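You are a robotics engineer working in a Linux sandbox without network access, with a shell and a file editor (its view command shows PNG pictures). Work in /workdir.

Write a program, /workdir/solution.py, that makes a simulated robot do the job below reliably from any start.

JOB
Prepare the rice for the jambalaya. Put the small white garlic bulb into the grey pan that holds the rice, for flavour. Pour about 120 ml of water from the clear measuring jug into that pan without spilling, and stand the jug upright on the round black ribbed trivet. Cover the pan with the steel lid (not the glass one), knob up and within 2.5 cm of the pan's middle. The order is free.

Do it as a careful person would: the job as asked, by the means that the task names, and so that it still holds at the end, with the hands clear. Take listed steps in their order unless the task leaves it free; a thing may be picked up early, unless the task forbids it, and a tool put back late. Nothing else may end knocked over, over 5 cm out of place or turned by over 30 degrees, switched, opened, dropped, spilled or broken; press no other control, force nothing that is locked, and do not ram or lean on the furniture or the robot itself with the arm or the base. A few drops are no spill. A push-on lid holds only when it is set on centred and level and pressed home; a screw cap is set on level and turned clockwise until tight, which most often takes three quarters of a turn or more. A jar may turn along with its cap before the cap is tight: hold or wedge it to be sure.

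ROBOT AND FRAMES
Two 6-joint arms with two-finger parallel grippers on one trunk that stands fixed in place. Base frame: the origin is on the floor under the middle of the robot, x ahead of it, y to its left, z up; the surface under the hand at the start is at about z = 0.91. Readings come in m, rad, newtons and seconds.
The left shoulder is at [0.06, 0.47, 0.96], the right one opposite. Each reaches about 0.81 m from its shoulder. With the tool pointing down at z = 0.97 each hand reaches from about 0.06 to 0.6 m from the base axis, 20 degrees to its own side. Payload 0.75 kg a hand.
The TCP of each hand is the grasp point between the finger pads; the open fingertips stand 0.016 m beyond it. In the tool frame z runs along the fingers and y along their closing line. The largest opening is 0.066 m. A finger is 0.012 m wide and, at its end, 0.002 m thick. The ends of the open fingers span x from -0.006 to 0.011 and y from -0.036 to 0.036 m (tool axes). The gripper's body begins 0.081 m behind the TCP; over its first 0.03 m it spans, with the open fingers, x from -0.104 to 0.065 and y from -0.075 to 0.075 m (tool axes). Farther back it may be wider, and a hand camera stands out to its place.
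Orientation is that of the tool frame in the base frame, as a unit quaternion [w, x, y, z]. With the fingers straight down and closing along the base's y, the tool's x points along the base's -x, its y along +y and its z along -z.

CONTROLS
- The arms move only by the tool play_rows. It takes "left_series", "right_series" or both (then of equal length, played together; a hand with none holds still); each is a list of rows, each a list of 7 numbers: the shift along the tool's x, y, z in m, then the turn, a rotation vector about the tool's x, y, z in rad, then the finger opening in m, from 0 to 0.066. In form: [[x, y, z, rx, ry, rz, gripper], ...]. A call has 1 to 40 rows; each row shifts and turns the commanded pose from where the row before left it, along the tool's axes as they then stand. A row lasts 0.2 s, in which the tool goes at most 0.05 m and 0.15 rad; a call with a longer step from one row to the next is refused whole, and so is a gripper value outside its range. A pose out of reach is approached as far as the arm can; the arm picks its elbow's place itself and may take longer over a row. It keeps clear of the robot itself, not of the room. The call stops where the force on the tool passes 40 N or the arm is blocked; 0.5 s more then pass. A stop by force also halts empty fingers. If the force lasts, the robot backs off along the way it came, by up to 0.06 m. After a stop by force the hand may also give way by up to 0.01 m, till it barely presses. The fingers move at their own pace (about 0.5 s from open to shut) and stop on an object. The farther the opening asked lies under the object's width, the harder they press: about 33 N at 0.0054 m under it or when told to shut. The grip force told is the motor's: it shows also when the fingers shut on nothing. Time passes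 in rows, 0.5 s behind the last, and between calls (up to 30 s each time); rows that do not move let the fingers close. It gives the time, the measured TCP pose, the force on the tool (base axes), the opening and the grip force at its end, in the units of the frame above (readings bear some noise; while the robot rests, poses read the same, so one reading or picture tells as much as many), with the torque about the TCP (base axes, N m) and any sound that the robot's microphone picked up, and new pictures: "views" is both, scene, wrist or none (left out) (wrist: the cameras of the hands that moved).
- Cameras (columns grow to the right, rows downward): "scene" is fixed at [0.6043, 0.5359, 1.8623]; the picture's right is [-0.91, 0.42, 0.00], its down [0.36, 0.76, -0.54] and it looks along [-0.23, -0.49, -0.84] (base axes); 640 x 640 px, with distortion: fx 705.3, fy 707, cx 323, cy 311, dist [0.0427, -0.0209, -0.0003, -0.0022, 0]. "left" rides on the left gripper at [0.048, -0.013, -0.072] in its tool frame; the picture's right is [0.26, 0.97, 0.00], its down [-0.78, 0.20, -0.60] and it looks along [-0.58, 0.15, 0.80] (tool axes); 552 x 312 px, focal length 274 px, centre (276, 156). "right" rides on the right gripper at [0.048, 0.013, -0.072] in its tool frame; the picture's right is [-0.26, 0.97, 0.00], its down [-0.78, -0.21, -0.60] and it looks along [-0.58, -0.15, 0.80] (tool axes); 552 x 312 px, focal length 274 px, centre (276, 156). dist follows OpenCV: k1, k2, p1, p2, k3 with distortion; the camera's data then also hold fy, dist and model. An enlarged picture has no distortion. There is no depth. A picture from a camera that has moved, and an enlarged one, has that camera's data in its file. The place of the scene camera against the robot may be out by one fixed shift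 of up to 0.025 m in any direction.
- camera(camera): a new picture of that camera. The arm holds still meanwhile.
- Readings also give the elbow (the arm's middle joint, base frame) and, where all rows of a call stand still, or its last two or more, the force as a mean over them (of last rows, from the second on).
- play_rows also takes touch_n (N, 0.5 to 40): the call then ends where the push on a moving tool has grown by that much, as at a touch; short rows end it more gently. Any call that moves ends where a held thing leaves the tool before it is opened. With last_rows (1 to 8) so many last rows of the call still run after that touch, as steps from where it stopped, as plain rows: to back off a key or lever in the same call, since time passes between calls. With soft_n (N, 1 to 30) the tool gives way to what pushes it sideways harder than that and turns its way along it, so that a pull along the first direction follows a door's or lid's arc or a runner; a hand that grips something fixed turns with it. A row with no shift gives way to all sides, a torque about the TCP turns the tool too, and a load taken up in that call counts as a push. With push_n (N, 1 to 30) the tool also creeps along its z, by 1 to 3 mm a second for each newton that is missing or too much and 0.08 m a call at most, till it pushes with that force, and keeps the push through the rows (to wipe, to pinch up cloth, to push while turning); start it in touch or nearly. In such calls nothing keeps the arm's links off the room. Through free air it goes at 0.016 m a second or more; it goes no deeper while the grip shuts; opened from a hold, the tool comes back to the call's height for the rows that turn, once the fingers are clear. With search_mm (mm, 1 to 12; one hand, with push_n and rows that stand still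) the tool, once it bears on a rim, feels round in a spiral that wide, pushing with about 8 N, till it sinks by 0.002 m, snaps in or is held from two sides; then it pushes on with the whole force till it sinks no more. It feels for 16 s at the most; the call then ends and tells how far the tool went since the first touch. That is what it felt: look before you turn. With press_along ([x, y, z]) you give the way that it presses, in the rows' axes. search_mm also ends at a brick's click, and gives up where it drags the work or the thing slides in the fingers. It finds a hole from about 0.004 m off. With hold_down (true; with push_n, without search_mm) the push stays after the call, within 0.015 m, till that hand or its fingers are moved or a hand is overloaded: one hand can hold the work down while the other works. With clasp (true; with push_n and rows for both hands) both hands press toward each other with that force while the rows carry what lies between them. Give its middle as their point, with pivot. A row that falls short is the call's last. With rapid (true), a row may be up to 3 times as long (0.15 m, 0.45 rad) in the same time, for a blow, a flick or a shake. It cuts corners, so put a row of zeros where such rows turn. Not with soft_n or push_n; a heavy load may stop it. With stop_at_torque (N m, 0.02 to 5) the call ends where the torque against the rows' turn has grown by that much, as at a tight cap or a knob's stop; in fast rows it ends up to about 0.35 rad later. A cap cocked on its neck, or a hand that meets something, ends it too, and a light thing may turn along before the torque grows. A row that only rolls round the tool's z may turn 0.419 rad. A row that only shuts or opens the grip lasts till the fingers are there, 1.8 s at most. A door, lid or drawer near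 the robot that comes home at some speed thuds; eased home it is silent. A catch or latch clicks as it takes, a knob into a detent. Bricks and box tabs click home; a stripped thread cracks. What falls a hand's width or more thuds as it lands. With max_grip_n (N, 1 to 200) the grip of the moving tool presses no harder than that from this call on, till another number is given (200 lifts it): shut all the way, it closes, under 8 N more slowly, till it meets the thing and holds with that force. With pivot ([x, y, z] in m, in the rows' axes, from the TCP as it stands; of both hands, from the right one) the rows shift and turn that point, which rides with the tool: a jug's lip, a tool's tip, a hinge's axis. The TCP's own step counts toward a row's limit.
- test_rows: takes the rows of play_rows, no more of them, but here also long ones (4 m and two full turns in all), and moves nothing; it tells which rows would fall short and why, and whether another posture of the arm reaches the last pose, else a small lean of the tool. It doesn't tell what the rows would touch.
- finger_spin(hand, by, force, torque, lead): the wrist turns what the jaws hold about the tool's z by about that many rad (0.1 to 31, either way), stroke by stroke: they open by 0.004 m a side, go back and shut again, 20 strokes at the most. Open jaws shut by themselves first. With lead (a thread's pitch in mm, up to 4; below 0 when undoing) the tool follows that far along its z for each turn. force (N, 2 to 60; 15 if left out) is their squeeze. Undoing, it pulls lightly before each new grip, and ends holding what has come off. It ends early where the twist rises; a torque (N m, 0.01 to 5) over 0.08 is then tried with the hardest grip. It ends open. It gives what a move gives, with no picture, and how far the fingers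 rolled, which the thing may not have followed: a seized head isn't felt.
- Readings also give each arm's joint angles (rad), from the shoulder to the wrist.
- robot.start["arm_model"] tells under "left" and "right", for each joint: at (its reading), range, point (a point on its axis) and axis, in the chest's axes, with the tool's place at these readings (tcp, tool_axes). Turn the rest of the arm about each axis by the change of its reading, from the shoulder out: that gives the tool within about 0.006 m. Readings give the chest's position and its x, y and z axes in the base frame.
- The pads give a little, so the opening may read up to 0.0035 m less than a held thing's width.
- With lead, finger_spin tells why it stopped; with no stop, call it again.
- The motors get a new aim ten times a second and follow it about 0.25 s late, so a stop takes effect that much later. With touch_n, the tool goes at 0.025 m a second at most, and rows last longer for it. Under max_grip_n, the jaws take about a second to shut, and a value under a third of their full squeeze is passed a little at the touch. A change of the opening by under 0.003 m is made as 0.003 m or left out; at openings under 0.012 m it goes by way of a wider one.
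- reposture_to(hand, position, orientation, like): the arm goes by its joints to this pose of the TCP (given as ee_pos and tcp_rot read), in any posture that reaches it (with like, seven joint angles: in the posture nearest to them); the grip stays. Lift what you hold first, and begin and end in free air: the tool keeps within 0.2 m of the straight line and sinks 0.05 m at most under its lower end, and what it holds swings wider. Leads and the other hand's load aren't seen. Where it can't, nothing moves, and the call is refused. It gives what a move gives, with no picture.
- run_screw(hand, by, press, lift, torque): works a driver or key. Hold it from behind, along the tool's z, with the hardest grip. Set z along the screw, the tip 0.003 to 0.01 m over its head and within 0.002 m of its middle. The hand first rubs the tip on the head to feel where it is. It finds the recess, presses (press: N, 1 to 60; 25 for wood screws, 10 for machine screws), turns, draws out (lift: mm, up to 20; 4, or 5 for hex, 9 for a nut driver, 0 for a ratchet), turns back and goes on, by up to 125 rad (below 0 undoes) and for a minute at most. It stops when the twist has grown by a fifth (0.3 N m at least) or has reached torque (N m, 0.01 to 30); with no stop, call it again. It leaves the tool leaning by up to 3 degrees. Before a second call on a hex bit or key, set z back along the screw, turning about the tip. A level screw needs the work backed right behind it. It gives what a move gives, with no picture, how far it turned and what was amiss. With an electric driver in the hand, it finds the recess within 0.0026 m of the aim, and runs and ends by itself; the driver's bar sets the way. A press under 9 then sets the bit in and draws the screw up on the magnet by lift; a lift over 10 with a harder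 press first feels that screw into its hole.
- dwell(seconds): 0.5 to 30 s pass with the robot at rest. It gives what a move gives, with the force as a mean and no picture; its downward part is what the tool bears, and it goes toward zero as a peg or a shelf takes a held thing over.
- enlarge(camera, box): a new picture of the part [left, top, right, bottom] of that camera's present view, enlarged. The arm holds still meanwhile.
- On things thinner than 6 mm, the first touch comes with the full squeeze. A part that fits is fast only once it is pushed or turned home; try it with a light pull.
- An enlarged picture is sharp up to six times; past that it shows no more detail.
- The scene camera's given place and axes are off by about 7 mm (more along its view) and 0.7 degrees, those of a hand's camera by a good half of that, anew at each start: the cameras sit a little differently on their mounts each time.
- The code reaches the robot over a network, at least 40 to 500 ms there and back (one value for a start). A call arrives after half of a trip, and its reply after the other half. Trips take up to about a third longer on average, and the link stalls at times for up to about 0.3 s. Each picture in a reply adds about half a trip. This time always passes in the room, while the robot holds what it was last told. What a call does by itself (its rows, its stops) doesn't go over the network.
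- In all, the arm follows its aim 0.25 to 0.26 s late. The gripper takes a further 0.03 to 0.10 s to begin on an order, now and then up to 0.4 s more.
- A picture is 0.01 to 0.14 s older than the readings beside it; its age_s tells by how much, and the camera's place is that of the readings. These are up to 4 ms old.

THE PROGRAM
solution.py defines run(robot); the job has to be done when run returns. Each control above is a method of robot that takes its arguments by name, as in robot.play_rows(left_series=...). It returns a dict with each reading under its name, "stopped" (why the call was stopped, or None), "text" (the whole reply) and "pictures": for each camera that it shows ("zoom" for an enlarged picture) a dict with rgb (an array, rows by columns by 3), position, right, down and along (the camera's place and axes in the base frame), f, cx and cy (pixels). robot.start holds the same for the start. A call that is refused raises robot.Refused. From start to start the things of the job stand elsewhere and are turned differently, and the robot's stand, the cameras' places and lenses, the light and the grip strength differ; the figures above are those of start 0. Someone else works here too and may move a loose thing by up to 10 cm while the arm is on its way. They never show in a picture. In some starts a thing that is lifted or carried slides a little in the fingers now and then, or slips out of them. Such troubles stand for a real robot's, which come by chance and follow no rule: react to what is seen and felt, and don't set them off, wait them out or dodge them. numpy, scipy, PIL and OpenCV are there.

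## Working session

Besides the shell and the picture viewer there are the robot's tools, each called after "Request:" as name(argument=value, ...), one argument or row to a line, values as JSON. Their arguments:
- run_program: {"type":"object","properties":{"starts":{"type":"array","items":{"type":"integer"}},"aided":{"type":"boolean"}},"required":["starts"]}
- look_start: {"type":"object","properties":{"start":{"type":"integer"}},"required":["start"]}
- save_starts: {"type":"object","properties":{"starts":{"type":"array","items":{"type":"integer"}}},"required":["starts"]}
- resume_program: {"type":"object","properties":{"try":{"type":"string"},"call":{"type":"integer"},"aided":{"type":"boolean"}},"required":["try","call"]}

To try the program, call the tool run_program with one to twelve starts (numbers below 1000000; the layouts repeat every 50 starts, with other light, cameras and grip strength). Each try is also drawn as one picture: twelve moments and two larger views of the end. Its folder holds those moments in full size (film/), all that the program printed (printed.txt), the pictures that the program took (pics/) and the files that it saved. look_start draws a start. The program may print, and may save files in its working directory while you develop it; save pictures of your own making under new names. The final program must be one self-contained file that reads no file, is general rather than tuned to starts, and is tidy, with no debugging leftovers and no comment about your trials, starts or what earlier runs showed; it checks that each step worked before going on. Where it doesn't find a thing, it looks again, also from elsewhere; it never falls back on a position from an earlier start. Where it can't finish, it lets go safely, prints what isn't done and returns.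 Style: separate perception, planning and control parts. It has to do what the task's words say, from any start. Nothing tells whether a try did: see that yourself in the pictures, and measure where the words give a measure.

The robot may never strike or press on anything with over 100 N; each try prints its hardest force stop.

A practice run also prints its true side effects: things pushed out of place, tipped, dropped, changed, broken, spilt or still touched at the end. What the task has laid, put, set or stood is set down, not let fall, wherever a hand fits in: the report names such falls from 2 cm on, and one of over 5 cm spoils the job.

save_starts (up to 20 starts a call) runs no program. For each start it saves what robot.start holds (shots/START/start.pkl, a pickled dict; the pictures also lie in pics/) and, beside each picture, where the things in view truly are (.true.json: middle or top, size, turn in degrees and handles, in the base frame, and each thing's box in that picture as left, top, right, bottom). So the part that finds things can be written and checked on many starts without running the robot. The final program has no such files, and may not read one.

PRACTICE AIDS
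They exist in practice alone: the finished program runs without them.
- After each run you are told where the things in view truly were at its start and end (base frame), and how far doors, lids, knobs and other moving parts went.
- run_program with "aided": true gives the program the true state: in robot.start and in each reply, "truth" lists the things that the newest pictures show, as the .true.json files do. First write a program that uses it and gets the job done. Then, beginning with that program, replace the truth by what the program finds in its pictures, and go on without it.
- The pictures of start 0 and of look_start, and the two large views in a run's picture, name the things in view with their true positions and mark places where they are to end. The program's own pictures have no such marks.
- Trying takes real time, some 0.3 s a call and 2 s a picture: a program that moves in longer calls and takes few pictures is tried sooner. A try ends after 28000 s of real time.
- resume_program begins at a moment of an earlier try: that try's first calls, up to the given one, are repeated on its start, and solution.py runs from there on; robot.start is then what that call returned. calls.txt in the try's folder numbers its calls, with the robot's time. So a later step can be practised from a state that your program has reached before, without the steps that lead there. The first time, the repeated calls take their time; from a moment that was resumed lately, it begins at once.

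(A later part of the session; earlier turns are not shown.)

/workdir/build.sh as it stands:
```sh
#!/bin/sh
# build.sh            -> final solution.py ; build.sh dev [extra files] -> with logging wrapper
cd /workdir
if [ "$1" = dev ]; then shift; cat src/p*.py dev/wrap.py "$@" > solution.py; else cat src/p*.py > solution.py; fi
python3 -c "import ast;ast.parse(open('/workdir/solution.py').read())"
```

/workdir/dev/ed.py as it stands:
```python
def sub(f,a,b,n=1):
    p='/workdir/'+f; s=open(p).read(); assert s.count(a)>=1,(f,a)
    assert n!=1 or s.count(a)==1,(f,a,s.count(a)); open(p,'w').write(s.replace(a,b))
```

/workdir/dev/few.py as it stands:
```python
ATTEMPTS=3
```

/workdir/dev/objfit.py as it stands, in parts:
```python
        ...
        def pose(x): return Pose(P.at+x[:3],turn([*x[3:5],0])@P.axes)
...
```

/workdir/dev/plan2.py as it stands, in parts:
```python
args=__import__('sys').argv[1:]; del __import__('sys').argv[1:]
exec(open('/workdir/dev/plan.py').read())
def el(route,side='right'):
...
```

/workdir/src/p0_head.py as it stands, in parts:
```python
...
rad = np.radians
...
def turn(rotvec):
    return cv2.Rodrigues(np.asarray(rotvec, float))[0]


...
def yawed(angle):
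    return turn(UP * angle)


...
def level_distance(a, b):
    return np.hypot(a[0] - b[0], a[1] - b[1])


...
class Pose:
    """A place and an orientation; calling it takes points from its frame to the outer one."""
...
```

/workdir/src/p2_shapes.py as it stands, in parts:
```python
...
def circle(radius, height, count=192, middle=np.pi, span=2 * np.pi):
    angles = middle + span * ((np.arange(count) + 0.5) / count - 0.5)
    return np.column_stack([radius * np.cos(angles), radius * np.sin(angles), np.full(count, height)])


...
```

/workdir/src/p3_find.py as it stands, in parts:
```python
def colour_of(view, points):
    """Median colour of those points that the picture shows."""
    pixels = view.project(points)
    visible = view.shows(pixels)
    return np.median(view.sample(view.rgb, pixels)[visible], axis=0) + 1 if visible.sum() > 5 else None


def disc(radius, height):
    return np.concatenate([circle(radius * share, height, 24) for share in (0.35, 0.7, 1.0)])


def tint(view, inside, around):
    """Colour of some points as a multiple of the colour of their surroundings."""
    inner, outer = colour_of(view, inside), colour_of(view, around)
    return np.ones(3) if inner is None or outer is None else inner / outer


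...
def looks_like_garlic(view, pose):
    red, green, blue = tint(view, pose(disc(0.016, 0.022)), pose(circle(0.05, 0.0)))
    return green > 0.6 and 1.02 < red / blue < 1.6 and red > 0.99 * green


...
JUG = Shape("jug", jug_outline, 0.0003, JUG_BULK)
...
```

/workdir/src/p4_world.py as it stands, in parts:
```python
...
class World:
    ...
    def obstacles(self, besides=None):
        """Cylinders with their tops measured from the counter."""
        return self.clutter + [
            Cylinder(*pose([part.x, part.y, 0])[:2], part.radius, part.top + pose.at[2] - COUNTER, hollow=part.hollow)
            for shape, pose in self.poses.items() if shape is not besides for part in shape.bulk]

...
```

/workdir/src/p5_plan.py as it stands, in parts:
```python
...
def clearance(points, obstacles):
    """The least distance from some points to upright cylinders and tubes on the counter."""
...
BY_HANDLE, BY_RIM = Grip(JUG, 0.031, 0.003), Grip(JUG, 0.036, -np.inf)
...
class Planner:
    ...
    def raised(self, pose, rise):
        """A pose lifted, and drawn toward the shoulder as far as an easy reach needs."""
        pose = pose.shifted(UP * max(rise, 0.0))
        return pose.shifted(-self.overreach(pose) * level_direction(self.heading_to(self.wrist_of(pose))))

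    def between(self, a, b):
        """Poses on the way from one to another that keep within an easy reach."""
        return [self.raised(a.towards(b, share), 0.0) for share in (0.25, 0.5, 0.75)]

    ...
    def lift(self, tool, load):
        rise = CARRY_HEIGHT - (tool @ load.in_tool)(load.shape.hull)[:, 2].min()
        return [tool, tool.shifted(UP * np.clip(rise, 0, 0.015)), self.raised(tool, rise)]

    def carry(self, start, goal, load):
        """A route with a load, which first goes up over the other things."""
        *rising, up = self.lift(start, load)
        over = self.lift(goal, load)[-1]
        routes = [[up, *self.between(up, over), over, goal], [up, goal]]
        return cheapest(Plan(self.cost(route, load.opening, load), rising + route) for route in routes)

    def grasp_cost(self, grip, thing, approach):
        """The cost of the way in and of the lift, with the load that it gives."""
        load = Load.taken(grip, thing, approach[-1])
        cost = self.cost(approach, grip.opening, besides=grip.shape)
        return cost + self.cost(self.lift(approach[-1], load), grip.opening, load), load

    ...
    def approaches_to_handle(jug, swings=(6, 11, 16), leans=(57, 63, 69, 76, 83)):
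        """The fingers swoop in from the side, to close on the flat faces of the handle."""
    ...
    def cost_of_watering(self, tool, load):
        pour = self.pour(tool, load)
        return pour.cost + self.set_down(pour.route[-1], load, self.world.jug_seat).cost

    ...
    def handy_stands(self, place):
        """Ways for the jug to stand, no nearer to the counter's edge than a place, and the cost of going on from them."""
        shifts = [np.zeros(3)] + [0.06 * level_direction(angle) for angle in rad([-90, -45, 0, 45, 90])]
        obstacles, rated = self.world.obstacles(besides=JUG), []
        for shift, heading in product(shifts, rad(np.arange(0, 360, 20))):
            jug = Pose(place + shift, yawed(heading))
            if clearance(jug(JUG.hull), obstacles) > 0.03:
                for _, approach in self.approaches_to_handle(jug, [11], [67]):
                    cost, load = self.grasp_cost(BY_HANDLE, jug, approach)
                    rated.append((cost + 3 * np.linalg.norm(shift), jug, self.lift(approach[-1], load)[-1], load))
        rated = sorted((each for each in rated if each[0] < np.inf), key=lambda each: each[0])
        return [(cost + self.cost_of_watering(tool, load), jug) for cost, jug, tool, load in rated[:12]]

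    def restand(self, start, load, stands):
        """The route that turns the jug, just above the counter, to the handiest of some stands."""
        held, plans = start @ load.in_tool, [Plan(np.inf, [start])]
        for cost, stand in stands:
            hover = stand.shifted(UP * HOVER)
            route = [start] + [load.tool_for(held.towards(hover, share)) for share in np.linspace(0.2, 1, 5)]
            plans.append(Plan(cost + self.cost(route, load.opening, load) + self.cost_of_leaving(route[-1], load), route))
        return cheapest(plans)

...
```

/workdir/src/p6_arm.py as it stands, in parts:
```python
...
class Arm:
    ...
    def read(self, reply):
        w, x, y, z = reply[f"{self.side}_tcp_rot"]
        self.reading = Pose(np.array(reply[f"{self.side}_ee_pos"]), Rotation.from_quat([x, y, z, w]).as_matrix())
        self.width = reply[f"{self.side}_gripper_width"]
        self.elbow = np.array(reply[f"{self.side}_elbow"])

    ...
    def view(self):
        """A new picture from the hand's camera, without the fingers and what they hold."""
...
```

```bash
cd /workdir; python3 - <<'EOF'
import sys; sys.path.insert(0,'/workdir/dev')
from ed import sub
sub('src/p5_plan.py','''        """A route with a load, which first goes up over the other things."""''','''        """A route with a load, which first goes up over the other things.

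        A hand that is nearly level may dip on the way, so that the wrist never straightens out.
        """''')
sub('src/p5_plan.py','''        routes = [[up, *self.between(up, over), over, goal], [up, goal]]
''','''        vias = self.between(up, over)
        routes = [[up, *vias, over, goal], [up, goal]]
        if load.grip is BY_HANDLE:
            dip = Pose(np.zeros(3), turn([0, rad(16), 0]))
            routes.append([up, *(self.raised(via @ dip, 0.01) for via in vias), over, goal])
''')
s=open('src/p5_plan.py').read()
a=s.index("        obstacles, rated = self.world.obstacles(besides=JUG), []"); b=s.index("    def restand(")
s=s[:a]+'''        jugs = [Pose(place + shift, yawed(heading)) for shift, heading in product(shifts, rad(np.arange(0, 360, 20)))]
        jugs = [jug for jug in jugs if clearance(jug(JUG.hull), self.world.obstacles(besides=JUG)) > 0.03]
        stands = []
        for lean in (63, 83):
            rated = [(*self.grasp_cost(BY_HANDLE, jug, approach), jug, approach[-1])
                     for jug in jugs for _, approach in self.approaches_to_handle(jug, [11], [lean])]
            rated = [(cost + 3 * level_distance(jug.at, place), load, jug, tool)
                     for cost, load, jug, tool in rated if cost < np.inf]
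            stands += [(cost + self.cost_of_watering(self.lift(tool, load)[-1], load), jug)
                       for cost, load, jug, tool in sorted(rated, key=lambda each: each[0])[:10]]
        return stands

'''+s[b:]
open('src/p5_plan.py','w').write(s)
EOF
(python3 dev/plan2.py 27 30 18 7 34 49 > /tmp/a.txt &  python3 dev/plan2.py 48 8 10 43 24 0 > /tmp/b.txt; wait); cat /tmp/a.txt /tmp/b.txt
```

```text
27: yaw 71 cost 3.6 h-30 l83 e1.10 pour 180 2.6 e1.10/0.97 triv 0.1 e1.39 9s
30: yaw 149 cost 2.9 RIM h-246 l6 e1.37 to [0. 0. 0.] -180 0.9 cost 1.3 h79 l83 e2.16 pour -180 0.7 e1.79/1.09 triv 0.1 e1.69 18s
18: yaw 89 cost 2.5 h-12 l83 e1.65 pour -168 1.8 e1.65/1.06 triv 0.1 e1.70 4s
7: yaw -82 cost 2.2 RIM h-262 l6 e1.61 to [ 0.  0. -0.] -120 0.4 cost 1.4 h-19 l69 e2.14 pour -84 0.3 e2.06/1.15 triv 0.0 e1.79 22s
34: yaw -89 cost 2.3 RIM h-269 l6 e1.43 to [-0.  0.  0.] -160 0.5 cost 0.8 h-261 l76 e2.13 pour -180 0.4 e1.97/1.16 triv 0.1 e1.86 21s
49: yaw -61 cost 1.1 h40 l76 e2.12 pour -96 0.6 e1.81/1.10 triv 0.0 e1.61 3s
48: yaw -3 cost 2.6 RIM h-218 l6 e1.46 to [ 0.  0. -0.] -120 0.7 cost 2.1 h-19 l83 e2.31 pour -84 0.6 e1.82/1.11 triv 0.0 e1.73 29s
8: yaw -77 cost 3.4 h24 l83 e2.08 pour -72 2.2 e1.62/0.90 triv 0.3 e1.52 13s
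10: yaw -85 cost 2.2 RIM h-265 l6 e1.70 to [-0.  0.  0.] -120 0.4 cost 1.8 h-19 l76 e2.27 pour -96 0.4 e2.04/1.15 triv 0.0 e1.93 27s
43: yaw 99 cost 1.6 h-2 l76 e1.52 pour -168 0.9 e1.52/1.15 triv 0.1 e1.84 7s
24: yaw -100 cost 3.0 h-4 l57 e2.15 pour -96 0.7 e2.15/1.22 triv 0.0 e1.76 1s
0: yaw -111 cost 2.6 h-15 l57 e2.14 pour -60 0.8 e1.10/1.07 triv 0.1 e1.10 1s
```

```bash
cd /workdir; python3 - <<'EOF'
import sys; sys.path.insert(0,'/workdir/dev')
from ed import sub
sub('src/p3_find.py','''    red, green, blue = tint(view, pose(disc(0.016, 0.022)), pose(circle(0.05, 0.0)))
    return green > 0.6 and 1.02 < red / blue < 1.6 and red > 0.99 * green
''','''    """It is among the lightest things in the picture, and a little warmer in colour than the counter."""
    skin = pose(disc(0.016, 0.022))
    colour, (red, green, blue) = colour_of(view, skin), tint(view, skin, pose(circle(0.05, 0.0)))
    light = colour is not None and colour[1] > 0.5 * np.percentile(view.rgb[::8, ::8, 1], 85)
    return light and green > 0.6 and 1.02 < red / blue < 1.6 and red > 0.99 * green
''')
EOF
for s in 30 10 11 21; do sed -n '/plan the steel lid/,$p' runs/018_start$s/log.txt | cut -c1-190 | tail -12; echo; done; ls runs/018_start30; cat dev/wide.py
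```

```text
[199 580s] grip steel lid rim=False width 0.0334 truth [0.595, 0.333, 0.937]
[201 582s] confirm pan sup 0.91/0.74/0.96 shift [0, 1, -1] turn [0.  0.1 0. ] tilt 0.1 true [5, -6, -1] t0
[201 582s] plan the place for the steel lid 0.12 [0.5263 0.072  1.0901] heading -42 lean 43
[202 588s] settle left left [-2, -1, 4] 0.7deg q2 [-43, -2] offset [3, -8, 3] twist [ 0.2 -0.4 -0.1]
[203 588s] sight_held steel lid sup 0.93/0.85/0.60 shift [2, -3, 4] turn [ 0.5 -1.1  0. ] tilt 1.4 true [6, -10, 4] t1
[204 590s] settle left left [-1, 2, 1] 0.3deg q2 [-49, -2] offset [5, -12, 7] twist [ 0.2 -0.4 -0.1]
[205 590s] drift pan sup 0.84/0.73/0.53 shift [0, 0, 0] turn [-0.1  0.   0. ] tilt 0.1 true [5, -7, 0] t0
[208 596s] lower left [-1, 1, -9] truth [0.518, 0.085, 1.039]
[209 596s] drift pan sup 0.97/0.95/0.32 shift [0, 1, -1] turn [-0.1 -0.   0. ] tilt 0.1 true [5, -7, -1] t0
[211 599s] release width 0.066 tool [0.5259 0.0741 1.0552]
[214 607s] confirm steel lid sup 0.90/0.84/1.00 shift [1, 1, 8] turn [ 2.8 -0.3  0. ] tilt 2.8 true [5, -9, 7] t2
[214 607s] PRINT Done.

[167 466s] confirm pan sup 0.94/0.79/1.00 shift [0, 0, 0] turn [-0. -0.  0.] tilt 0.0 true [10, -24, 0] t0
[167 466s] plan the place for the steel lid 0.18 [ 0.5342 -0.0176  1.0916] heading -55 lean 56
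[170 476s] settle left left [1, 0, 3] 0.7deg q2 [-43, -1] offset [-13, -28, 2] twist [ 0.4  3.9 -0.6]
[171 476s] sight_held steel lid sup 0.70/0.67/0.79 shift [11, 13, -1] turn [ 0.2 -0.3 -0. ] tilt 1.0 true [10, -24, 1] t1
[173 480s] settle left left [0, 0, -2] 0.5deg q2 [-43, 1] offset [-2, -15, 1] twist [ 0.4  3.9 -0.6]
[174 480s] sight_held steel lid sup 0.91/0.86/0.68 shift [0, 0, 0] turn [-0.1  0.   0. ] tilt 0.5 true [10, -24, 1] t1
[175 480s] drift pan sup 0.92/0.81/0.48 shift [-1, 1, -3] turn [-0.1 -0.1  0. ] tilt 0.1 true [9, -24, -3] t0
[178 486s] lower left [-2, 1, -2] truth [0.522, 0.01, 1.035]
[179 486s] drift pan sup 0.93/0.88/0.30 shift [-1, 1, -2] turn [-0.1 -0.   0. ] tilt 0.1 true [9, -24, -2] t0
[181 489s] release width 0.066 tool [ 0.5258 -0.0323  1.0553]
[184 497s] confirm steel lid sup 0.88/0.84/1.00 shift [2, -2, 3] turn [-0.   0.1 -0. ] tilt 0.1 true [11, -25, 0] t0
[184 497s] PRINT Done.

[170 534s] grip steel lid rim=False width 0.0333 truth [0.649, 0.313, 0.937]
[172 537s] confirm pan sup 0.96/0.81/1.00 shift [0, 0, 0] turn [-0.  0.  0.] tilt 0.0 true [17, -4, 0] t0
[172 537s] plan the place for the steel lid 0.41 [ 0.555  -0.0339  1.0906] heading -43 lean 56
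[175 553s] settle left left [0, 0, 0] 0.7deg q2 [-48, 1] offset [19, 6, -6] twist [ 1.3  2.3 -2.3]
[176 553s] sight_held steel lid sup 0.94/0.91/0.78 shift [4, -5, 3] turn [-1.3 -0.5 -0. ] tilt 1.0 true [19, -6, 2] t1
[177 559s] settle left left [1, 2, 0] 0.4deg q2 [-48, 0] offset [23, 1, -3] twist [ 1.3  2.3 -2.3]
[178 559s] drift pan sup 0.86/0.74/0.50 shift [-1, 1, -2] turn [-0.1 -0.   0. ] tilt 0.1 true [16, -3, -2] t0
[181 567s] lower left [0, -1, -4] truth [0.532, -0.022, 1.036]
[182 567s] drift pan sup 0.99/0.96/0.33 shift [-1, 2, -2] turn [-0.2 -0.1 -0. ] tilt 0.2 true [16, -4, -2] t0
[184 570s] release width 0.066 tool [ 0.5517 -0.0273  1.052 ]
[187 580s] confirm steel lid sup 0.88/0.84/1.00 shift [1, 1, 4] turn [ 0.  0. -0.] tilt 0.0 true [19, -6, 1] t0
[187 580s] PRINT Done.

[151 352s] grip steel lid rim=False width 0.0333 truth [0.463, 0.315, 0.937]
[153 355s] confirm pan sup 0.96/0.77/1.00 shift [0, 0, 0] turn [-0.  0. -0.] tilt 0.0 true [12, -5, 0] t0
[153 355s] plan the place for the steel lid 0.07 [ 0.3901 -0.0031  1.0894] heading -57 lean 35
[155 363s] settle left left [2, 1, 3] 0.5deg q2 [-44, -2] offset [16, -14, 2] twist [-1.9 -0.4  2. ]
[156 363s] sight_held steel lid sup 0.87/0.84/0.76 shift [-4, 2, -2] turn [0.1 0.  0. ] tilt 0.6 true [12, -4, -1] t0
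[157 365s] settle left left [0, 0, 2] 0.4deg q2 [-44, -4] offset [12, -12, 0] twist [-1.9 -0.4  2. ]
[158 365s] drift pan sup 0.88/0.77/0.45 shift [0, 0, -1] turn [-0.   0.1  0. ] tilt 0.1 true [12, -4, -1] t0
[162 373s] lower left [-1, 1, -1] truth [0.375, 0.004, 1.035]
[163 373s] drift pan sup 0.98/0.95/0.32 shift [-1, 1, -3] turn [-0.1 -0.  -0. ] tilt 0.1 true [12, -4, -3] t0
[165 377s] release width 0.066 tool [ 0.3953 -0.0066  1.0521]
[168 386s] confirm steel lid sup 0.57/0.46/1.00 shift [2, -9, 9] turn [ 1.6 -0.1 -0. ] tilt 1.6 true [14, -11, 6] t0
[168 386s] PRINT Done.

calls.pkl
calls.txt
film
film.png
log.txt
pics
printed.txt
solution.py
import sys; A=sys.argv[:]; sys.argv=A[:1]
exec(open('/workdir/dev/plan.py').read())
for name in A[1].split(','):
  t0=time.time(); out=[]; tints=[]; bt=[]
  for s in range(int(A[2]),int(A[3])):
    d,T=shot(s); pic=d['pictures']['scene']; v=View(pic); w=World(); sc=SceneCamera(type('R',(),{'start':d}),w,[])
    f=locate(v,PAN,true_pose(T,'rice pan'),0.045,0.03,0.015); w.poses[PAN]=sc.level_by(f.pose); off=w[PAN].at-true_pose(T,'rice pan').at
    if name=='jars':
        J=spice_jars(sc.view_of(pic)); K=spice_jars(View(d['pictures']['right'])); o=np.array(T['oregano jar']['centre'][:2] if 'oregano jar' in T else [9,9])
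        e=lambda J,off:min([np.hypot(j.x-off[0]-o[0],j.y-off[1]-o[1]) for j in J]+[9.99])
        out.append(f'{s}:{e(J,off)*1000:.0f}/{e(K,0*off)*1000:.0f}'+''.join(f'(FALSE {j.x:.2f},{j.y:.2f})' for j in J+K if j.x<0.8 and -0.38<j.y<0.6)); continue
    for n in ('steel lid','trivet','measuring jug','garlic bulb'):
        if n==name: break
        w.poses[N[n]]=true_pose(T,n).shifted(off)
    sh=N[name]; sh=JUG_BODY if sh is JUG else sh; P=true_pose(T,name).shifted(off); v=sc.view_of(pic)
    c=w.candidates(v,sh,0.008,0.012)
    good=[i for i,f in enumerate(c) if level_distance(f.pose.at,P.at)<0.025]; bad=[f.merit for f in c if level_distance(f.pose.at,P.at)>=0.025]
    if not good or good[0]>0 or c[0].merit<0.55: out.append(f'{s}:'+('MISS' if not good else f"#{good[0]} {c[good[0]].merit:.2f}")+f'/{max(bad+[0]):.2f}')
    if sh is JUG_BODY:
        tt=lambda p:(lambda t:(0.75*t[1]+0.25*t[2])/t[0])(tint(v,p(disc(0.03,0.03)),p(circle(0.1,0.0))))
        if good: tints.append(tt(c[good[0]].pose))
        bt+=[tt(f.pose) for f in c if level_distance(f.pose.at,P.at)>0.1]
  print(name,'%.1fs'%((time.time()-t0)/(int(A[3])-int(A[2]))),' | '.join(out))
  if tints: print(np.sort(tints).round(3),np.percentile(bt,[10,50,75,90,100]))
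```

```bash
cd /workdir; python3 dev/wide.py "garlic bulb" 0 60
./build.sh dev dev/few.py
```

```text
garlic bulb 1.0s 8:MISS/0.50
```

Request:
run_program(
  starts=[8,26,27,0,18,48,1,5],
  aided=true,
)

```text
start 8: the program ran to its end; ended at 367 s after 148 calls; force stops 1, the hardest at 40 N; side effects: none; picture: runs/019_start8/film.png
truly, at the start (base frame, m): garlic bulb middle [0.419, 0.307, 0.936], turned -172.0 degrees; rice pan middle [0.495, 0.131, 0.962], turned -4.0 degrees; measuring jug middle [0.376, -0.086, 0.982], turned -77.0 degrees; trivet top [0.59, -0.14, 0.928], turned 90.0 degrees; steel lid middle [0.664, 0.364, 0.937], turned 97.0 degrees; rice pan rim top [0.495, 0.131, 1.014], turned -4.0 degrees; lid middle [0.41, -0.5, 1.004], turned 90.0 degrees; lid middle [0.44, -0.43, 1.004], turned 90.0 degrees; paprika jar middle [0.41, -0.5, 0.96], turned 90.0 degrees; oregano jar middle [0.44, -0.43, 0.96], turned 90.0 degrees; pepper mill middle [0.38, -0.65, 1.0], turned 90.0 degrees; salt shaker middle [0.43, -0.57, 0.954], turned 90.0 degrees; hot sauce bottle middle [0.4, -0.75, 1.001], turned 90.0 degrees; glass lid middle [0.665, -0.52, 0.949], turned 115.0 degrees
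truly, at the end (base frame, m): rice pan middle [0.495, 0.131, 0.962], turned -4.0 degrees; measuring jug middle [0.59, -0.156, 1.0], turned -95.0 degrees; steel lid middle [0.494, 0.133, 1.039], turned 72.0 degrees; rice pan rim top [0.495, 0.131, 1.014], turned -4.0 degrees; pepper mill middle [0.38, -0.65, 1.0], turned 90.0 degrees; lid middle [0.41, -0.5, 1.004], turned 90.0 degrees; paprika jar middle [0.41, -0.5, 0.96], turned 90.0 degrees; salt shaker middle [0.43, -0.57, 0.954], turned 90.0 degrees; hot sauce bottle middle [0.4, -0.75, 1.001], turned 90.0 degrees; lid middle [0.44, -0.43, 1.004], turned 90.0 degrees; oregano jar middle [0.44, -0.43, 0.96], turned 90.0 degrees; kitchen roll middle [0.38, -0.96, 1.025], turned 90.0 degrees
truly, parts that move: heat dial turns from 0 (shut) to 180 (open) degrees: 0 at the start, 0 to 0 on the way, 0 at the end; kitchen timer's dial turns from 0 (shut) to 355 (open) degrees: 0 at the start, 0 to 0 on the way, 0 at the end
Water poured into the pan: 115 ml
Done.

start 26: the program ran to its end; ended at 553 s after 195 calls; force stops 0; side effects: none; picture: runs/019_start26/film.png
truly, at the start (base frame, m): garlic bulb middle [0.365, 0.214, 0.936], turned 26.0 degrees; rice pan middle [0.437, -0.101, 0.962], turned -13.0 degrees; measuring jug middle [0.37, -0.36, 0.982], turned -137.0 degrees; trivet top [0.59, -0.34, 0.928], turned 90.0 degrees; steel lid middle [0.704, 0.093, 0.937], turned 180.0 degrees; rice pan rim top [0.437, -0.101, 1.014], turned -13.0 degrees; onion middle [0.4, 0.79, 0.949], turned 90.0 degrees; trivet middle [0.59, -0.34, 0.919], turned 90.0 degrees
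truly, at the end (base frame, m): rice pan middle [0.441, -0.095, 0.962], turned -9.0 degrees; measuring jug middle [0.581, -0.347, 1.0], turned -143.0 degrees; trivet top [0.59, -0.34, 0.928], turned 90.0 degrees; steel lid middle [0.44, -0.095, 1.039], turned 157.0 degrees; rice pan rim top [0.441, -0.095, 1.014], turned -9.0 degrees; lid middle [0.44, -0.63, 1.004], turned 90.0 degrees; oregano jar middle [0.44, -0.63, 0.96], turned 90.0 degrees; paprika jar middle [0.41, -0.7, 0.96], turned 90.0 degrees; salt shaker middle [0.43, -0.77, 0.954], turned 90.0 degrees; onion middle [0.4, 0.79, 0.949], turned 90.0 degrees; pepper mill middle [0.38, -0.85, 1.0], turned 90.0 degrees
truly, parts that move: heat dial turns from 0 (shut) to 180 (open) degrees: 0 at the start, 0 to 0 on the way, 0 at the end; kitchen timer's dial turns from 0 (shut) to 355 (open) degrees: 0 at the start, 0 to 0 on the way, 0 at the end
Water poured into the pan: 119 ml
Trying again, because the fingers missed the steel lid.
Done.

start 27: the program ran to its end; ended at 535 s after 191 calls; force stops 0; side effects: garlic bulb was let fall 2 cm into its place; picture: runs/019_start27/film.png
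truly, at the start (base frame, m): garlic bulb middle [0.473, 0.257, 0.936], turned 131.0 degrees; rice pan middle [0.599, 0.013, 0.962], turned -170.0 degrees; measuring jug middle [0.496, -0.243, 0.982], turned 71.0 degrees; trivet top [0.69, -0.24, 0.928], turned 90.0 degrees; steel lid middle [0.66, 0.27, 0.937], turned 76.0 degrees; rice pan rim top [0.599, 0.013, 1.014], turned -170.0 degrees; lid middle [0.51, -0.6, 1.004], turned 90.0 degrees; lid middle [0.54, -0.53, 1.004], turned 90.0 degrees; paprika jar middle [0.51, -0.6, 0.96], turned 90.0 degrees; oregano jar middle [0.54, -0.53, 0.96], turned 90.0 degrees; salt shaker middle [0.53, -0.67, 0.954], turned 90.0 degrees; pepper mill middle [0.48, -0.75, 1.0], turned 90.0 degrees
truly, at the end (base frame, m): rice pan middle [0.593, 0.015, 0.962], turned -174.0 degrees; measuring jug middle [0.683, -0.231, 1.0], turned 143.0 degrees; trivet top [0.69, -0.24, 0.928], turned 90.0 degrees; steel lid middle [0.595, 0.016, 1.035], turned 28.0 degrees; rice pan rim top [0.593, 0.015, 1.014], turned -174.0 degrees; lid middle [0.51, -0.6, 1.004], turned 90.0 degrees; lid middle [0.54, -0.53, 1.004], turned 90.0 degrees; paprika jar middle [0.51, -0.6, 0.96], turned 90.0 degrees; oregano jar middle [0.54, -0.53, 0.96], turned 90.0 degrees; salt shaker middle [0.53, -0.67, 0.954], turned 90.0 degrees; lid middle [0.5, -0.85, 1.087], turned 90.0 degrees
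truly, parts that move: heat dial turns from 0 (shut) to 180 (open) degrees: 0 at the start, 0 to 0 on the way, 0 at the end; kitchen timer's dial turns from 0 (shut) to 355 (open) degrees: 0 at the start, 0 to 0 on the way, 0 at the end
Water poured into the pan: 112 ml
Done.

start 0: the program ran to its end; ended at 575 s after 202 calls; force stops 2, the hardest at 40 N; side effects: none; picture: runs/019_start0/film.png
truly, at the start (base frame, m): garlic bulb middle [0.419, 0.234, 0.936], turned 19.0 degrees; rice pan middle [0.514, -0.023, 0.962], turned 19.0 degrees; measuring jug middle [0.374, -0.356, 0.982], turned -111.0 degrees; trivet top [0.573, -0.296, 0.928], turned -92.0 degrees; steel lid middle [0.601, 0.253, 0.937], turned -112.0 degrees; rice pan rim top [0.514, -0.023, 1.014], turned 19.0 degrees; lid middle [0.44, -0.58, 1.004], turned 90.0 degrees; lid middle [0.41, -0.65, 1.004], turned 90.0 degrees; oregano jar middle [0.44, -0.58, 0.96], turned 90.0 degrees; paprika jar middle [0.41, -0.65, 0.96], turned 90.0 degrees; salt shaker middle [0.43, -0.72, 0.954], turned 90.0 degrees; pepper mill middle [0.38, -0.8, 1.0], turned 90.0 degrees; trivet middle [0.573, -0.296, 0.919], turned -92.0 degrees; onion middle [0.4, 0.84, 0.949], turned 90.0 degrees
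truly, at the end (base frame, m): rice pan middle [0.515, -0.019, 0.962], turned 16.0 degrees; measuring jug middle [0.549, -0.285, 1.0], turned -122.0 degrees; steel lid middle [0.515, -0.019, 1.035], turned -170.0 degrees; rice pan rim top [0.515, -0.019, 1.014], turned 16.0 degrees; lid middle [0.41, -0.65, 1.004], turned 90.0 degrees; lid middle [0.44, -0.58, 1.004], turned 90.0 degrees; paprika jar middle [0.41, -0.65, 0.96], turned 90.0 degrees; oregano jar middle [0.44, -0.58, 0.96], turned 90.0 degrees; pepper mill middle [0.38, -0.8, 1.0], turned 90.0 degrees; salt shaker middle [0.43, -0.72, 0.954], turned 90.0 degrees; hot sauce bottle middle [0.4, -0.9, 1.001], turned 90.0 degrees
truly, parts that move: heat dial turns from 0 (shut) to 180 (open) degrees: 0 at the start, 0 to 0 on the way, 0 at the end; kitchen timer's dial turns from 0 (shut) to 355 (open) degrees: 0 at the start, 0 to 0 on the way, 0 at the end
Water poured into the pan: 123 ml
Done.

start 18: the program ran to its end; ended at 450 s after 146 calls; force stops 0; side effects: none; picture: runs/019_start18/film.png
truly, at the start (base frame, m): garlic bulb middle [0.381, 0.316, 0.936], turned 74.0 degrees; rice pan middle [0.52, 0.062, 0.962], turned 4.0 degrees; measuring jug middle [0.434, -0.248, 0.982], turned 89.0 degrees; trivet top [0.629, -0.264, 0.928], turned 178.0 degrees; steel lid middle [0.653, 0.298, 0.937], turned 73.0 degrees; rice pan rim top [0.52, 0.062, 1.014], turned 4.0 degrees; lid middle [0.49, -0.53, 1.004], turned 90.0 degrees; lid middle [0.46, -0.6, 1.004], turned 90.0 degrees; oregano jar middle [0.49, -0.53, 0.96], turned 90.0 degrees; paprika jar middle [0.46, -0.6, 0.96], turned 90.0 degrees; salt shaker middle [0.48, -0.67, 0.954], turned 90.0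 degrees; pepper mill middle [0.43, -0.75, 1.0], turned 90.0 degrees; hot sauce bottle middle [0.45, -0.85, 1.001], turned 90.0 degrees
truly, at the end (base frame, m): garlic bulb middle [0.552, 0.039, 0.942], turned 50.0 degrees; rice pan middle [0.52, 0.062, 0.962], turned 4.0 degrees; measuring jug middle [0.425, -0.262, 0.982], turned 179.0 degrees; trivet top [0.629, -0.264, 0.928], turned 178.0 degrees; steel lid middle [0.653, 0.298, 0.937], turned 73.0 degrees; rice pan rim top [0.52, 0.062, 1.014], turned 4.0 degrees; lid middle [0.46, -0.6, 1.004], turned 90.0 degrees; lid middle [0.49, -0.53, 1.004], turned 90.0 degrees; paprika jar middle [0.46, -0.6, 0.96], turned 90.0 degrees; pepper mill middle [0.43, -0.75, 1.0], turned 90.0 degrees; oregano jar middle [0.49, -0.53, 0.96], turned 90.0 degrees; salt shaker middle [0.48, -0.67, 0.954], turned 90.0 degrees; lid middle [0.45, -0.85, 1.087], turned 90.0 degrees; hot sauce bottle middle [0.45, -0.85, 1.001], turned 90.0 degrees
truly, parts that move: heat dial turns from 0 (shut) to 180 (open) degrees: 0 at the start, 0 to 0 on the way, 0 at the end
Trying again, because the trivet is not where it was.
Trying again, because the trivet is not where it was.
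Stopping, because the trivet is not where it was. Not done: pour the water and stand the jug on the trivet, cover the pan.

start 48: the program ran to its end; ended at 474 s after 170 calls; force stops 0; side effects: none; picture: runs/019_start48/film.png
truly, at the start (base frame, m): garlic bulb middle [0.405, 0.313, 0.936], turned -141.0 degrees; rice pan middle [0.546, 0.05, 0.962], turned 179.0 degrees; measuring jug middle [0.375, -0.268, 0.982], turned -3.0 degrees; trivet top [0.59, -0.19, 0.928], turned 90.0 degrees; steel lid middle [0.618, 0.382, 0.937], turned -168.0 degrees; rice pan rim top [0.546, 0.05, 1.014], turned 179.0 degrees; lid middle [0.41, -0.55, 1.004], turned 90.0 degrees; lid middle [0.44, -0.48, 1.004], turned 90.0 degrees; paprika jar middle [0.41, -0.55, 0.96], turned 90.0 degrees; oregano jar middle [0.44, -0.48, 0.96], turned 90.0 degrees; salt shaker middle [0.43, -0.62, 0.954], turned 90.0 degrees; pepper mill middle [0.38, -0.7, 1.0], turned 90.0 degrees; hot sauce bottle middle [0.4, -0.8, 1.001], turned 90.0 degrees; glass lid middle [0.665, -0.57, 0.949], turned 115.0 degrees
truly, at the end (base frame, m): rice pan middle [0.545, 0.047, 0.962], turned 177.0 degrees; measuring jug middle [0.59, -0.206, 1.0], turned -108.0 degrees; trivet top [0.59, -0.19, 0.928], turned 90.0 degrees; steel lid middle [0.546, 0.047, 1.035], turned 121.0 degrees; rice pan rim top [0.545, 0.047, 1.014], turned 177.0 degrees; lid middle [0.41, -0.55, 1.004], turned 90.0 degrees; lid middle [0.44, -0.48, 1.004], turned 90.0 degrees; pepper mill middle [0.38, -0.7, 1.0], turned 90.0 degrees; paprika jar middle [0.41, -0.55, 0.96], turned 90.0 degrees; lid middle [0.4, -0.8, 1.087], turned 90.0 degrees; salt shaker middle [0.43, -0.62, 0.954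], turned 90.0 degrees; oregano jar middle [0.44, -0.48, 0.96], turned 90.0 degrees; onion middle [0.4, 0.94, 0.949], turned 90.0 degrees
truly, parts that move: heat dial turns from 0 (shut) to 180 (open) degrees: 0 at the start, 0 to 0 on the way, 0 at the end; kitchen timer's dial turns from 0 (shut) to 355 (open) degrees: 0 at the start, 0 to 0 on the way, 0 at the end
Water poured into the pan: 109 ml
Done.

start 1: the program ran to its end; ended at 546 s after 203 calls; force stops 4, the hardest at 40 N; side effects: none; picture: runs/019_start1/film.png
truly, at the start (base frame, m): garlic bulb middle [0.379, 0.274, 0.936], turned 12.0 degrees; rice pan middle [0.468, 0.018, 0.962], turned 9.0 degrees; measuring jug middle [0.368, -0.292, 0.982], turned -178.0 degrees; trivet top [0.59, -0.29, 0.928], turned 90.0 degrees; steel lid middle [0.588, 0.247, 0.937], turned -7.0 degrees; rice pan rim top [0.468, 0.018, 1.014], turned 9.0 degrees; lid middle [0.44, -0.58, 1.004], turned 90.0 degrees; oregano jar middle [0.44, -0.58, 0.96], turned 90.0 degrees; paprika jar middle [0.41, -0.65, 0.96], turned 90.0 degrees; salt shaker middle [0.43, -0.72, 0.954], turned 90.0 degrees; pepper mill middle [0.38, -0.8, 1.0], turned 90.0 degrees; trivet middle [0.59, -0.29, 0.919], turned 90.0 degrees; onion middle [0.4, 0.84, 0.949], turned 90.0 degrees
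truly, at the end (base frame, m): rice pan middle [0.468, 0.018, 0.962], turned 9.0 degrees; measuring jug middle [0.575, -0.285, 1.0], turned 156.0 degrees; trivet top [0.59, -0.29, 0.928], turned 90.0 degrees; steel lid middle [0.473, 0.018, 1.039], turned -21.0 degrees; rice pan rim top [0.468, 0.018, 1.014], turned 9.0 degrees; lid middle [0.41, -0.65, 1.004], turned 90.0 degrees; lid middle [0.44, -0.58, 1.004], turned 90.0 degrees; paprika jar middle [0.41, -0.65, 0.96], turned 90.0 degrees; oregano jar middle [0.44, -0.58, 0.96], turned 90.0 degrees; pepper mill middle [0.38, -0.8, 1.0], turned 90.0 degrees; salt shaker middle [0.43, -0.72, 0.954], turned 90.0 degrees; onion middle [0.4, 0.84, 0.949], turned 90.0 degrees; hot sauce bottle middle [0.4, -0.9, 1.001], turned 90.0 degrees
truly, parts that move: heat dial turns from 0 (shut) to 180 (open) degrees: 0 at the start, 0 to 0 on the way, 0 at the end; kitchen timer's dial turns from 0 (shut) to 355 (open) degrees: 0 at the start, 0 to 0 on the way, 0 at the end
Water poured into the pan: 115 ml
Trying again, because the steel lid is not where it was set down.
Trying again, because the steel lid is nowhere to be seen.
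Stopping, because the steel lid is nowhere to be seen. Not done: cover the pan.

start 5: the program ran to its end; ended at 415 s after 156 calls; force stops 0; side effects: none; picture: runs/019_start5/film.png
truly, at the start (base frame, m): garlic bulb middle [0.364, 0.221, 0.936], turned 8.0 degrees; rice pan middle [0.429, -0.001, 0.962], turned 99.0 degrees; measuring jug middle [0.368, -0.237, 0.982], turned -143.0 degrees; trivet top [0.59, -0.24, 0.928], turned 90.0 degrees; steel lid middle [0.557, 0.232, 0.937], turned 178.0 degrees; rice pan rim top [0.429, -0.001, 1.014], turned 99.0 degrees; lid middle [0.44, -0.53, 1.004], turned 90.0 degrees; lid middle [0.41, -0.6, 1.004], turned 90.0 degrees; oregano jar middle [0.44, -0.53, 0.96], turned 90.0 degrees; paprika jar middle [0.41, -0.6, 0.96], turned 90.0 degrees; salt shaker middle [0.43, -0.67, 0.954], turned 90.0 degrees; pepper mill middle [0.38, -0.75, 1.0], turned 90.0 degrees; lid middle [0.4, -0.85, 1.087], turned 90.0 degrees; hot sauce bottle middle [0.4, -0.85, 1.001], turned 90.0 degrees; trivet middle [0.59, -0.24, 0.919], turned 90.0 degrees
truly, at the end (base frame, m): rice pan middle [0.43, 0.001, 0.962], turned 100.0 degrees; measuring jug middle [0.585, -0.229, 1.0], turned 143.0 degrees; trivet top [0.59, -0.24, 0.928], turned 90.0 degrees; steel lid middle [0.431, 0.0, 1.035], turned 141.0 degrees; rice pan rim top [0.43, 0.001, 1.014], turned 100.0 degrees; lid middle [0.41, -0.6, 1.004], turned 90.0 degrees; lid middle [0.44, -0.53, 1.004], turned 90.0 degrees; paprika jar middle [0.41, -0.6, 0.96], turned 90.0 degrees; pepper mill middle [0.38, -0.75, 1.0], turned 90.0 degrees; oregano jar middle [0.44, -0.53, 0.96], turned 90.0 degrees; salt shaker middle [0.43, -0.67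, 0.954], turned 90.0 degrees; lid middle [0.4, -0.85, 1.087], turned 90.0 degrees; hot sauce bottle middle [0.4, -0.85, 1.001], turned 90.0 degrees
truly, parts that move: kitchen timer's dial turns from 0 (shut) to 355 (open) degrees: 0 at the start, 0 to 0 on the way, 0 at the end
Water poured into the pan: 121 ml
Done.
```

```bash
cd /workdir; f(){ sed -n "$2" runs/019_start$1/log.txt | sed 's/the force on the tool passed.*/FORCE/' | cut -c1-175; echo; }; f 18 '/confirm trivet/,$p' | tail -32; f 1 '/plan the place for the steel lid/,$p' | head -22; f 0 '/plan the place for the jug/,/plan the steel lid/p'; grep -c FORCE /dev/null; for s in 0 1 8; do grep -B1 "force on the tool" runs/019_start$s/log.txt | cut -c1-110; done
```

```text
[107 331s] water 243.2 keeps at 63.29
[110 356s] settle right left [-1, -1, 2] 0.8deg q2 [-60, -16] offset [-21, -16, -1] twist [ 1.4  0.4 -1.6]
[111 356s] drift pan sup 0.72/0.60/1.00 shift [0, 0, 0] turn [-0.  0. -0.] tilt 0.0 true [-19, -13, 0] t0
[117 390s] tip aimed 66.13 reached 65.96
[118 390s] sight_held jug sup 0.80/0.67/1.00 shift [1, -12, 2] turn [-3.9 -1.6 -0.6] tilt 3.8 true [-20, -20, 2] t3 y-0
[118 390s] water 213.1 keeps at 64.85
[119 390s] confirm trivet sup 0.72/0.70/1.00 shift [-1, 8, 9] turn [-0.9 -0.4  0. ] tilt 1.0 true [-17, -13, 9] t0
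[119 390s] plan the place for the jug 0.06 [ 0.5391 -0.2221  1.0655] heading 51 lean 79
[121 402s] settle right left [1, -2, 2] 0.4deg q2 [-74, -19] offset [-21, -16, -1] twist [ 1.4  0.4 -1.6]
[122 402s] sight_held jug sup 0.77/0.66/0.90 shift [-1, -11, 6] turn [-3.7  0.4 -0.5] tilt 3.5 true [-17, -24, 7] t3 y1
[123 405s] settle right left [0, 0, 1] 0.3deg q2 [-74, -20] offset [-21, -25, 2] twist [ 1.4  0.4 -1.6]
[124 405s] drift trivet sup 0.33/0.27/0.94 REJECTED shift [-1, 3, 1] turn [-0.  0.  0.] tilt 0.0 true [-17, -18, 1] t0
[125 407s] PRINT Trying again, because the trivet is not where it was.
[126 407s] confirm trivet sup 0.49/0.47/0.92 shift [-1, 8, 9] turn [-0.9 -0.3  0. ] tilt 1.0 true [-17, -13, 9] t0
[126 407s] plan the place for the jug 0.03 [ 0.5277 -0.2387  1.0655] heading 63 lean 82
[127 411s] settle right left [-1, -1, -3] 0.2deg q2 [-74, -21] offset [-21, -25, 2] twist [ 1.4  0.4 -1.6]
[128 411s] sight_held jug sup 0.78/0.64/0.92 shift [1, -3, -1] turn [-0.2  0.2 -0.1] tilt 0.2 true [-16, -20, 3] t1 y-0
[129 411s] drift trivet sup 0.31/0.28/1.00 REJECTED shift [0, 0, 2] turn [-0.   0.1  0. ] tilt 0.1 true [-16, -20, 2] t0
[130 414s] PRINT Trying again, because the trivet is not where it was.
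[131 414s] confirm trivet sup 0.51/0.49/1.00 shift [-1, 8, 9] turn [-0.9 -0.4  0. ] tilt 1.0 true [-17, -13, 9] t0
[131 414s] plan the place for the jug 0.03 [ 0.5277 -0.2387  1.0655] heading 63 lean 83
[132 418s] settle right left [1, -1, 0] 0.3deg q2 [-74, -19] offset [-20, -27, 1] twist [ 1.4  0.4 -1.6]
[133 418s] sight_held jug sup 0.74/0.63/0.92 shift [0, 0, 0] turn [0.  0.  0.1] tilt 0.2 true [-16, -21, 3] t1 y0
[134 418s] drift trivet sup 0.31/0.28/1.00 REJECTED shift [0, 0, 3] turn [-0.   0.1  0. ] tilt 0.1 true [-16, -20, 3] t0
[135 422s] PRINT Stopping, because the trivet is not where it was. Not done: pour the water and stand the jug on the trivet, cover the pan.
[135 422s] plan the place for the jug 0.05 [ 0.3192 -0.2768  1.0475] heading 87 lean 83
[136 427s] settle right left [0, 1, 1] 0.7deg q2 [-76, -19] offset [-20, -27, 0] twist [ 1.4  0.4 -1.6]
[137 427s] sight_held jug sup 0.78/0.61/1.00 shift [2, -3, 0] turn [-0.1 -0.1  1.9] tilt 0.7 true [-17, -20, 2] t1 y2
[138 431s] settle right left [-2, 1, -1] 0.6deg q2 [-75, -19] offset [-18, -33, 1] twist [ 1.4  0.4 -1.6]
[142 438s] lower left [-1, 0, 2] truth [0.422, -0.264, 0.984]
[144 441s] release width 0.0307 tool [ 0.3231 -0.2693  1.0061]

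[132 362s] plan the place for the steel lid 0.13 [0.4984 0.0047 1.0892] heading -57 lean 49
[133 368s] settle left left [-1, -1, 0] 0.5deg q2 [-28, 17] offset [25, -7, 2] twist [-0.1 -0.2  1.7]
[134 368s] sight_held steel lid sup 0.96/0.88/0.51 shift [-6, 8, 2] turn [ 0.6  1.2 -0. ] tilt 1.2 true [28, -9, 4] t1
[135 371s] settle left left [-1, 1, -2] 0.6deg q2 [-28, 16] offset [19, 1, 4] twist [-0.1 -0.2  1.7]
[136 371s] drift pan sup 0.96/0.82/0.51 shift [1, 0, -1] turn [-0.  0. -0.] tilt 0.0 true [31, -7, -1] t0
[139 378s] lower left [-2, 2, -9] truth [0.473, 0.018, 1.04]
[140 378s] drift pan sup 0.95/0.87/0.29 shift [1, 0, -1] turn [-0.2  0.1 -0. ] tilt 0.2 true [32, -8, -1] t0
[142 381s] release width 0.066 tool [ 0.5072 -0.0051  1.0581]
[145 391s] confirm steel lid sup 0.94/0.87/1.00 shift [4, -1, 7] turn [ 0.  -2.7  0. ] tilt 2.7 true [31, -8, 5] t3
[145 391s] PRINT Trying again, because the steel lid is not where it was set down.
[146 391s] confirm steel lid sup 0.94/0.87/1.00 shift [4, -1, 7] turn [ 0.  -2.7  0. ] tilt 2.7 true [31, -8, 5] t3
[147 391s] confirm steel lid sup 0.94/0.87/1.00 shift [4, -1, 7] turn [ 0.  -2.7  0. ] tilt 2.7 true [31, -8, 5] t3
[175 471s] PRINT Trying again, because the steel lid is nowhere to be seen.
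[203 546s] PRINT Stopping, because the steel lid is nowhere to be seen. Not done: cover the pan.

[149 448s] plan the place for the jug 0.04 [ 0.5188 -0.3747  1.065 ] heading -29 lean 74
[150 458s] settle right left [2, 1, 1] 0.8deg q2 [-65, -7] offset [-3, 19, -5] twist [-4.  -3.7 -2.6]
[151 458s] sight_held jug sup 0.36/0.26/0.96 REJECTED shift [-16, 3, 15] turn [-0.3  0.5 -6.2] tilt 1.3 true [-13, -5, 5] t12 y-7
[151 458s] sight_held jug sup 0.38/0.28/0.98 REJECTED shift [-14, 7, 17] turn [ 1.5  5.3 -7.8] tilt 6.1 true [-17, 2, 7] t12 y-8
[152 469s] settle right left [0, 1, 0] 0.3deg q2 [-65, -6] offset [-3, 19, -5] twist [-4.  -3.7 -2.6]
[153 469s] drift trivet sup 0.48/0.44/1.00 shift [0, 3, 3] turn [-0.2 -0.1 -0. ] tilt 0.3 true [-12, 9, 3] t0
[159 482s] lower left [1, 0, 19] truth [0.55, -0.29, 1.008]
[160 482s] drift trivet sup 0.60/0.56/1.00 shift [0, 2, 3] turn [-0.3 -0.1 -0. ] tilt 0.3 true [-12, 9, 3] t0
[162 484s] release width 0.0309 tool [ 0.5163 -0.3863  1.0128]
[165 493s] confirm jug sup 0.76/0.65/1.00 shift [-16, 19, -4] turn [-0.3 -0.1 -1.4] tilt 0.3 true [-11, 4, -4] t0 y1
[165 493s] water 277.9 keeps at 61.58
[165 493s] PRINT Water poured into the pan: 123 ml
[166 493s] confirm steel lid sup 0.83/0.82/1.00 shift [0, 0, 0] turn [-0.4 -0.2 -0. ] tilt 0.5 true [-15, 11, 0] t0
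[168 501s] register sup 0.86/0.42 tcp [1, 2, -1] turn [0.1 0.2 0.3]
[168 501s] plan the steel lid 1.01 [0.5909 0.2659 0.955 ] heading 19 lean 56

0
[42 100s] drift pan sup 0.87/0.72/0.62 shift [0, 0, 0] turn [-0.   0.1  0. ] tilt 0.1 true [-14, 9, 0] t0
[47 133s] play_rows ['stopped in row 4 (left hand): the force on the tool passed its limit at 40 N (the readin
[51 146s] play_rows ['stopped in row 2 (left hand): the force on the tool passed its limit at 40 N (the readin
[42 91s] drift pan sup 0.96/0.75/0.78 shift [0, -1, 1] turn [ 0.  -0.1  0. ] tilt 0.1 true [30, -8, 1] t0
[47 129s] play_rows ['stopped in row 40 (left hand): the force on the tool passed its limit at 40 N (the readi
[48 131s] play_rows ['stopped in row 2 (left hand): the force on the tool passed its limit at 40 N (the readin
[49 132s] play_rows ['stopped in row 4 (left hand): the force on the tool passed its limit at 40 N (the readin
[50 134s] play_rows ['stopped in row 2 (left hand): the force on the tool passed its limit at 40 N (the readin
[41 68s] drift pan sup 0.92/0.81/0.80 shift [0, 0, 1] turn [0. 0. 0.] tilt 0.0 true [15, 6, 1] t0
[45 94s] play_rows ['stopped in row 17 (left hand): the force on the tool passed its limit at 40 N (the readin
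```

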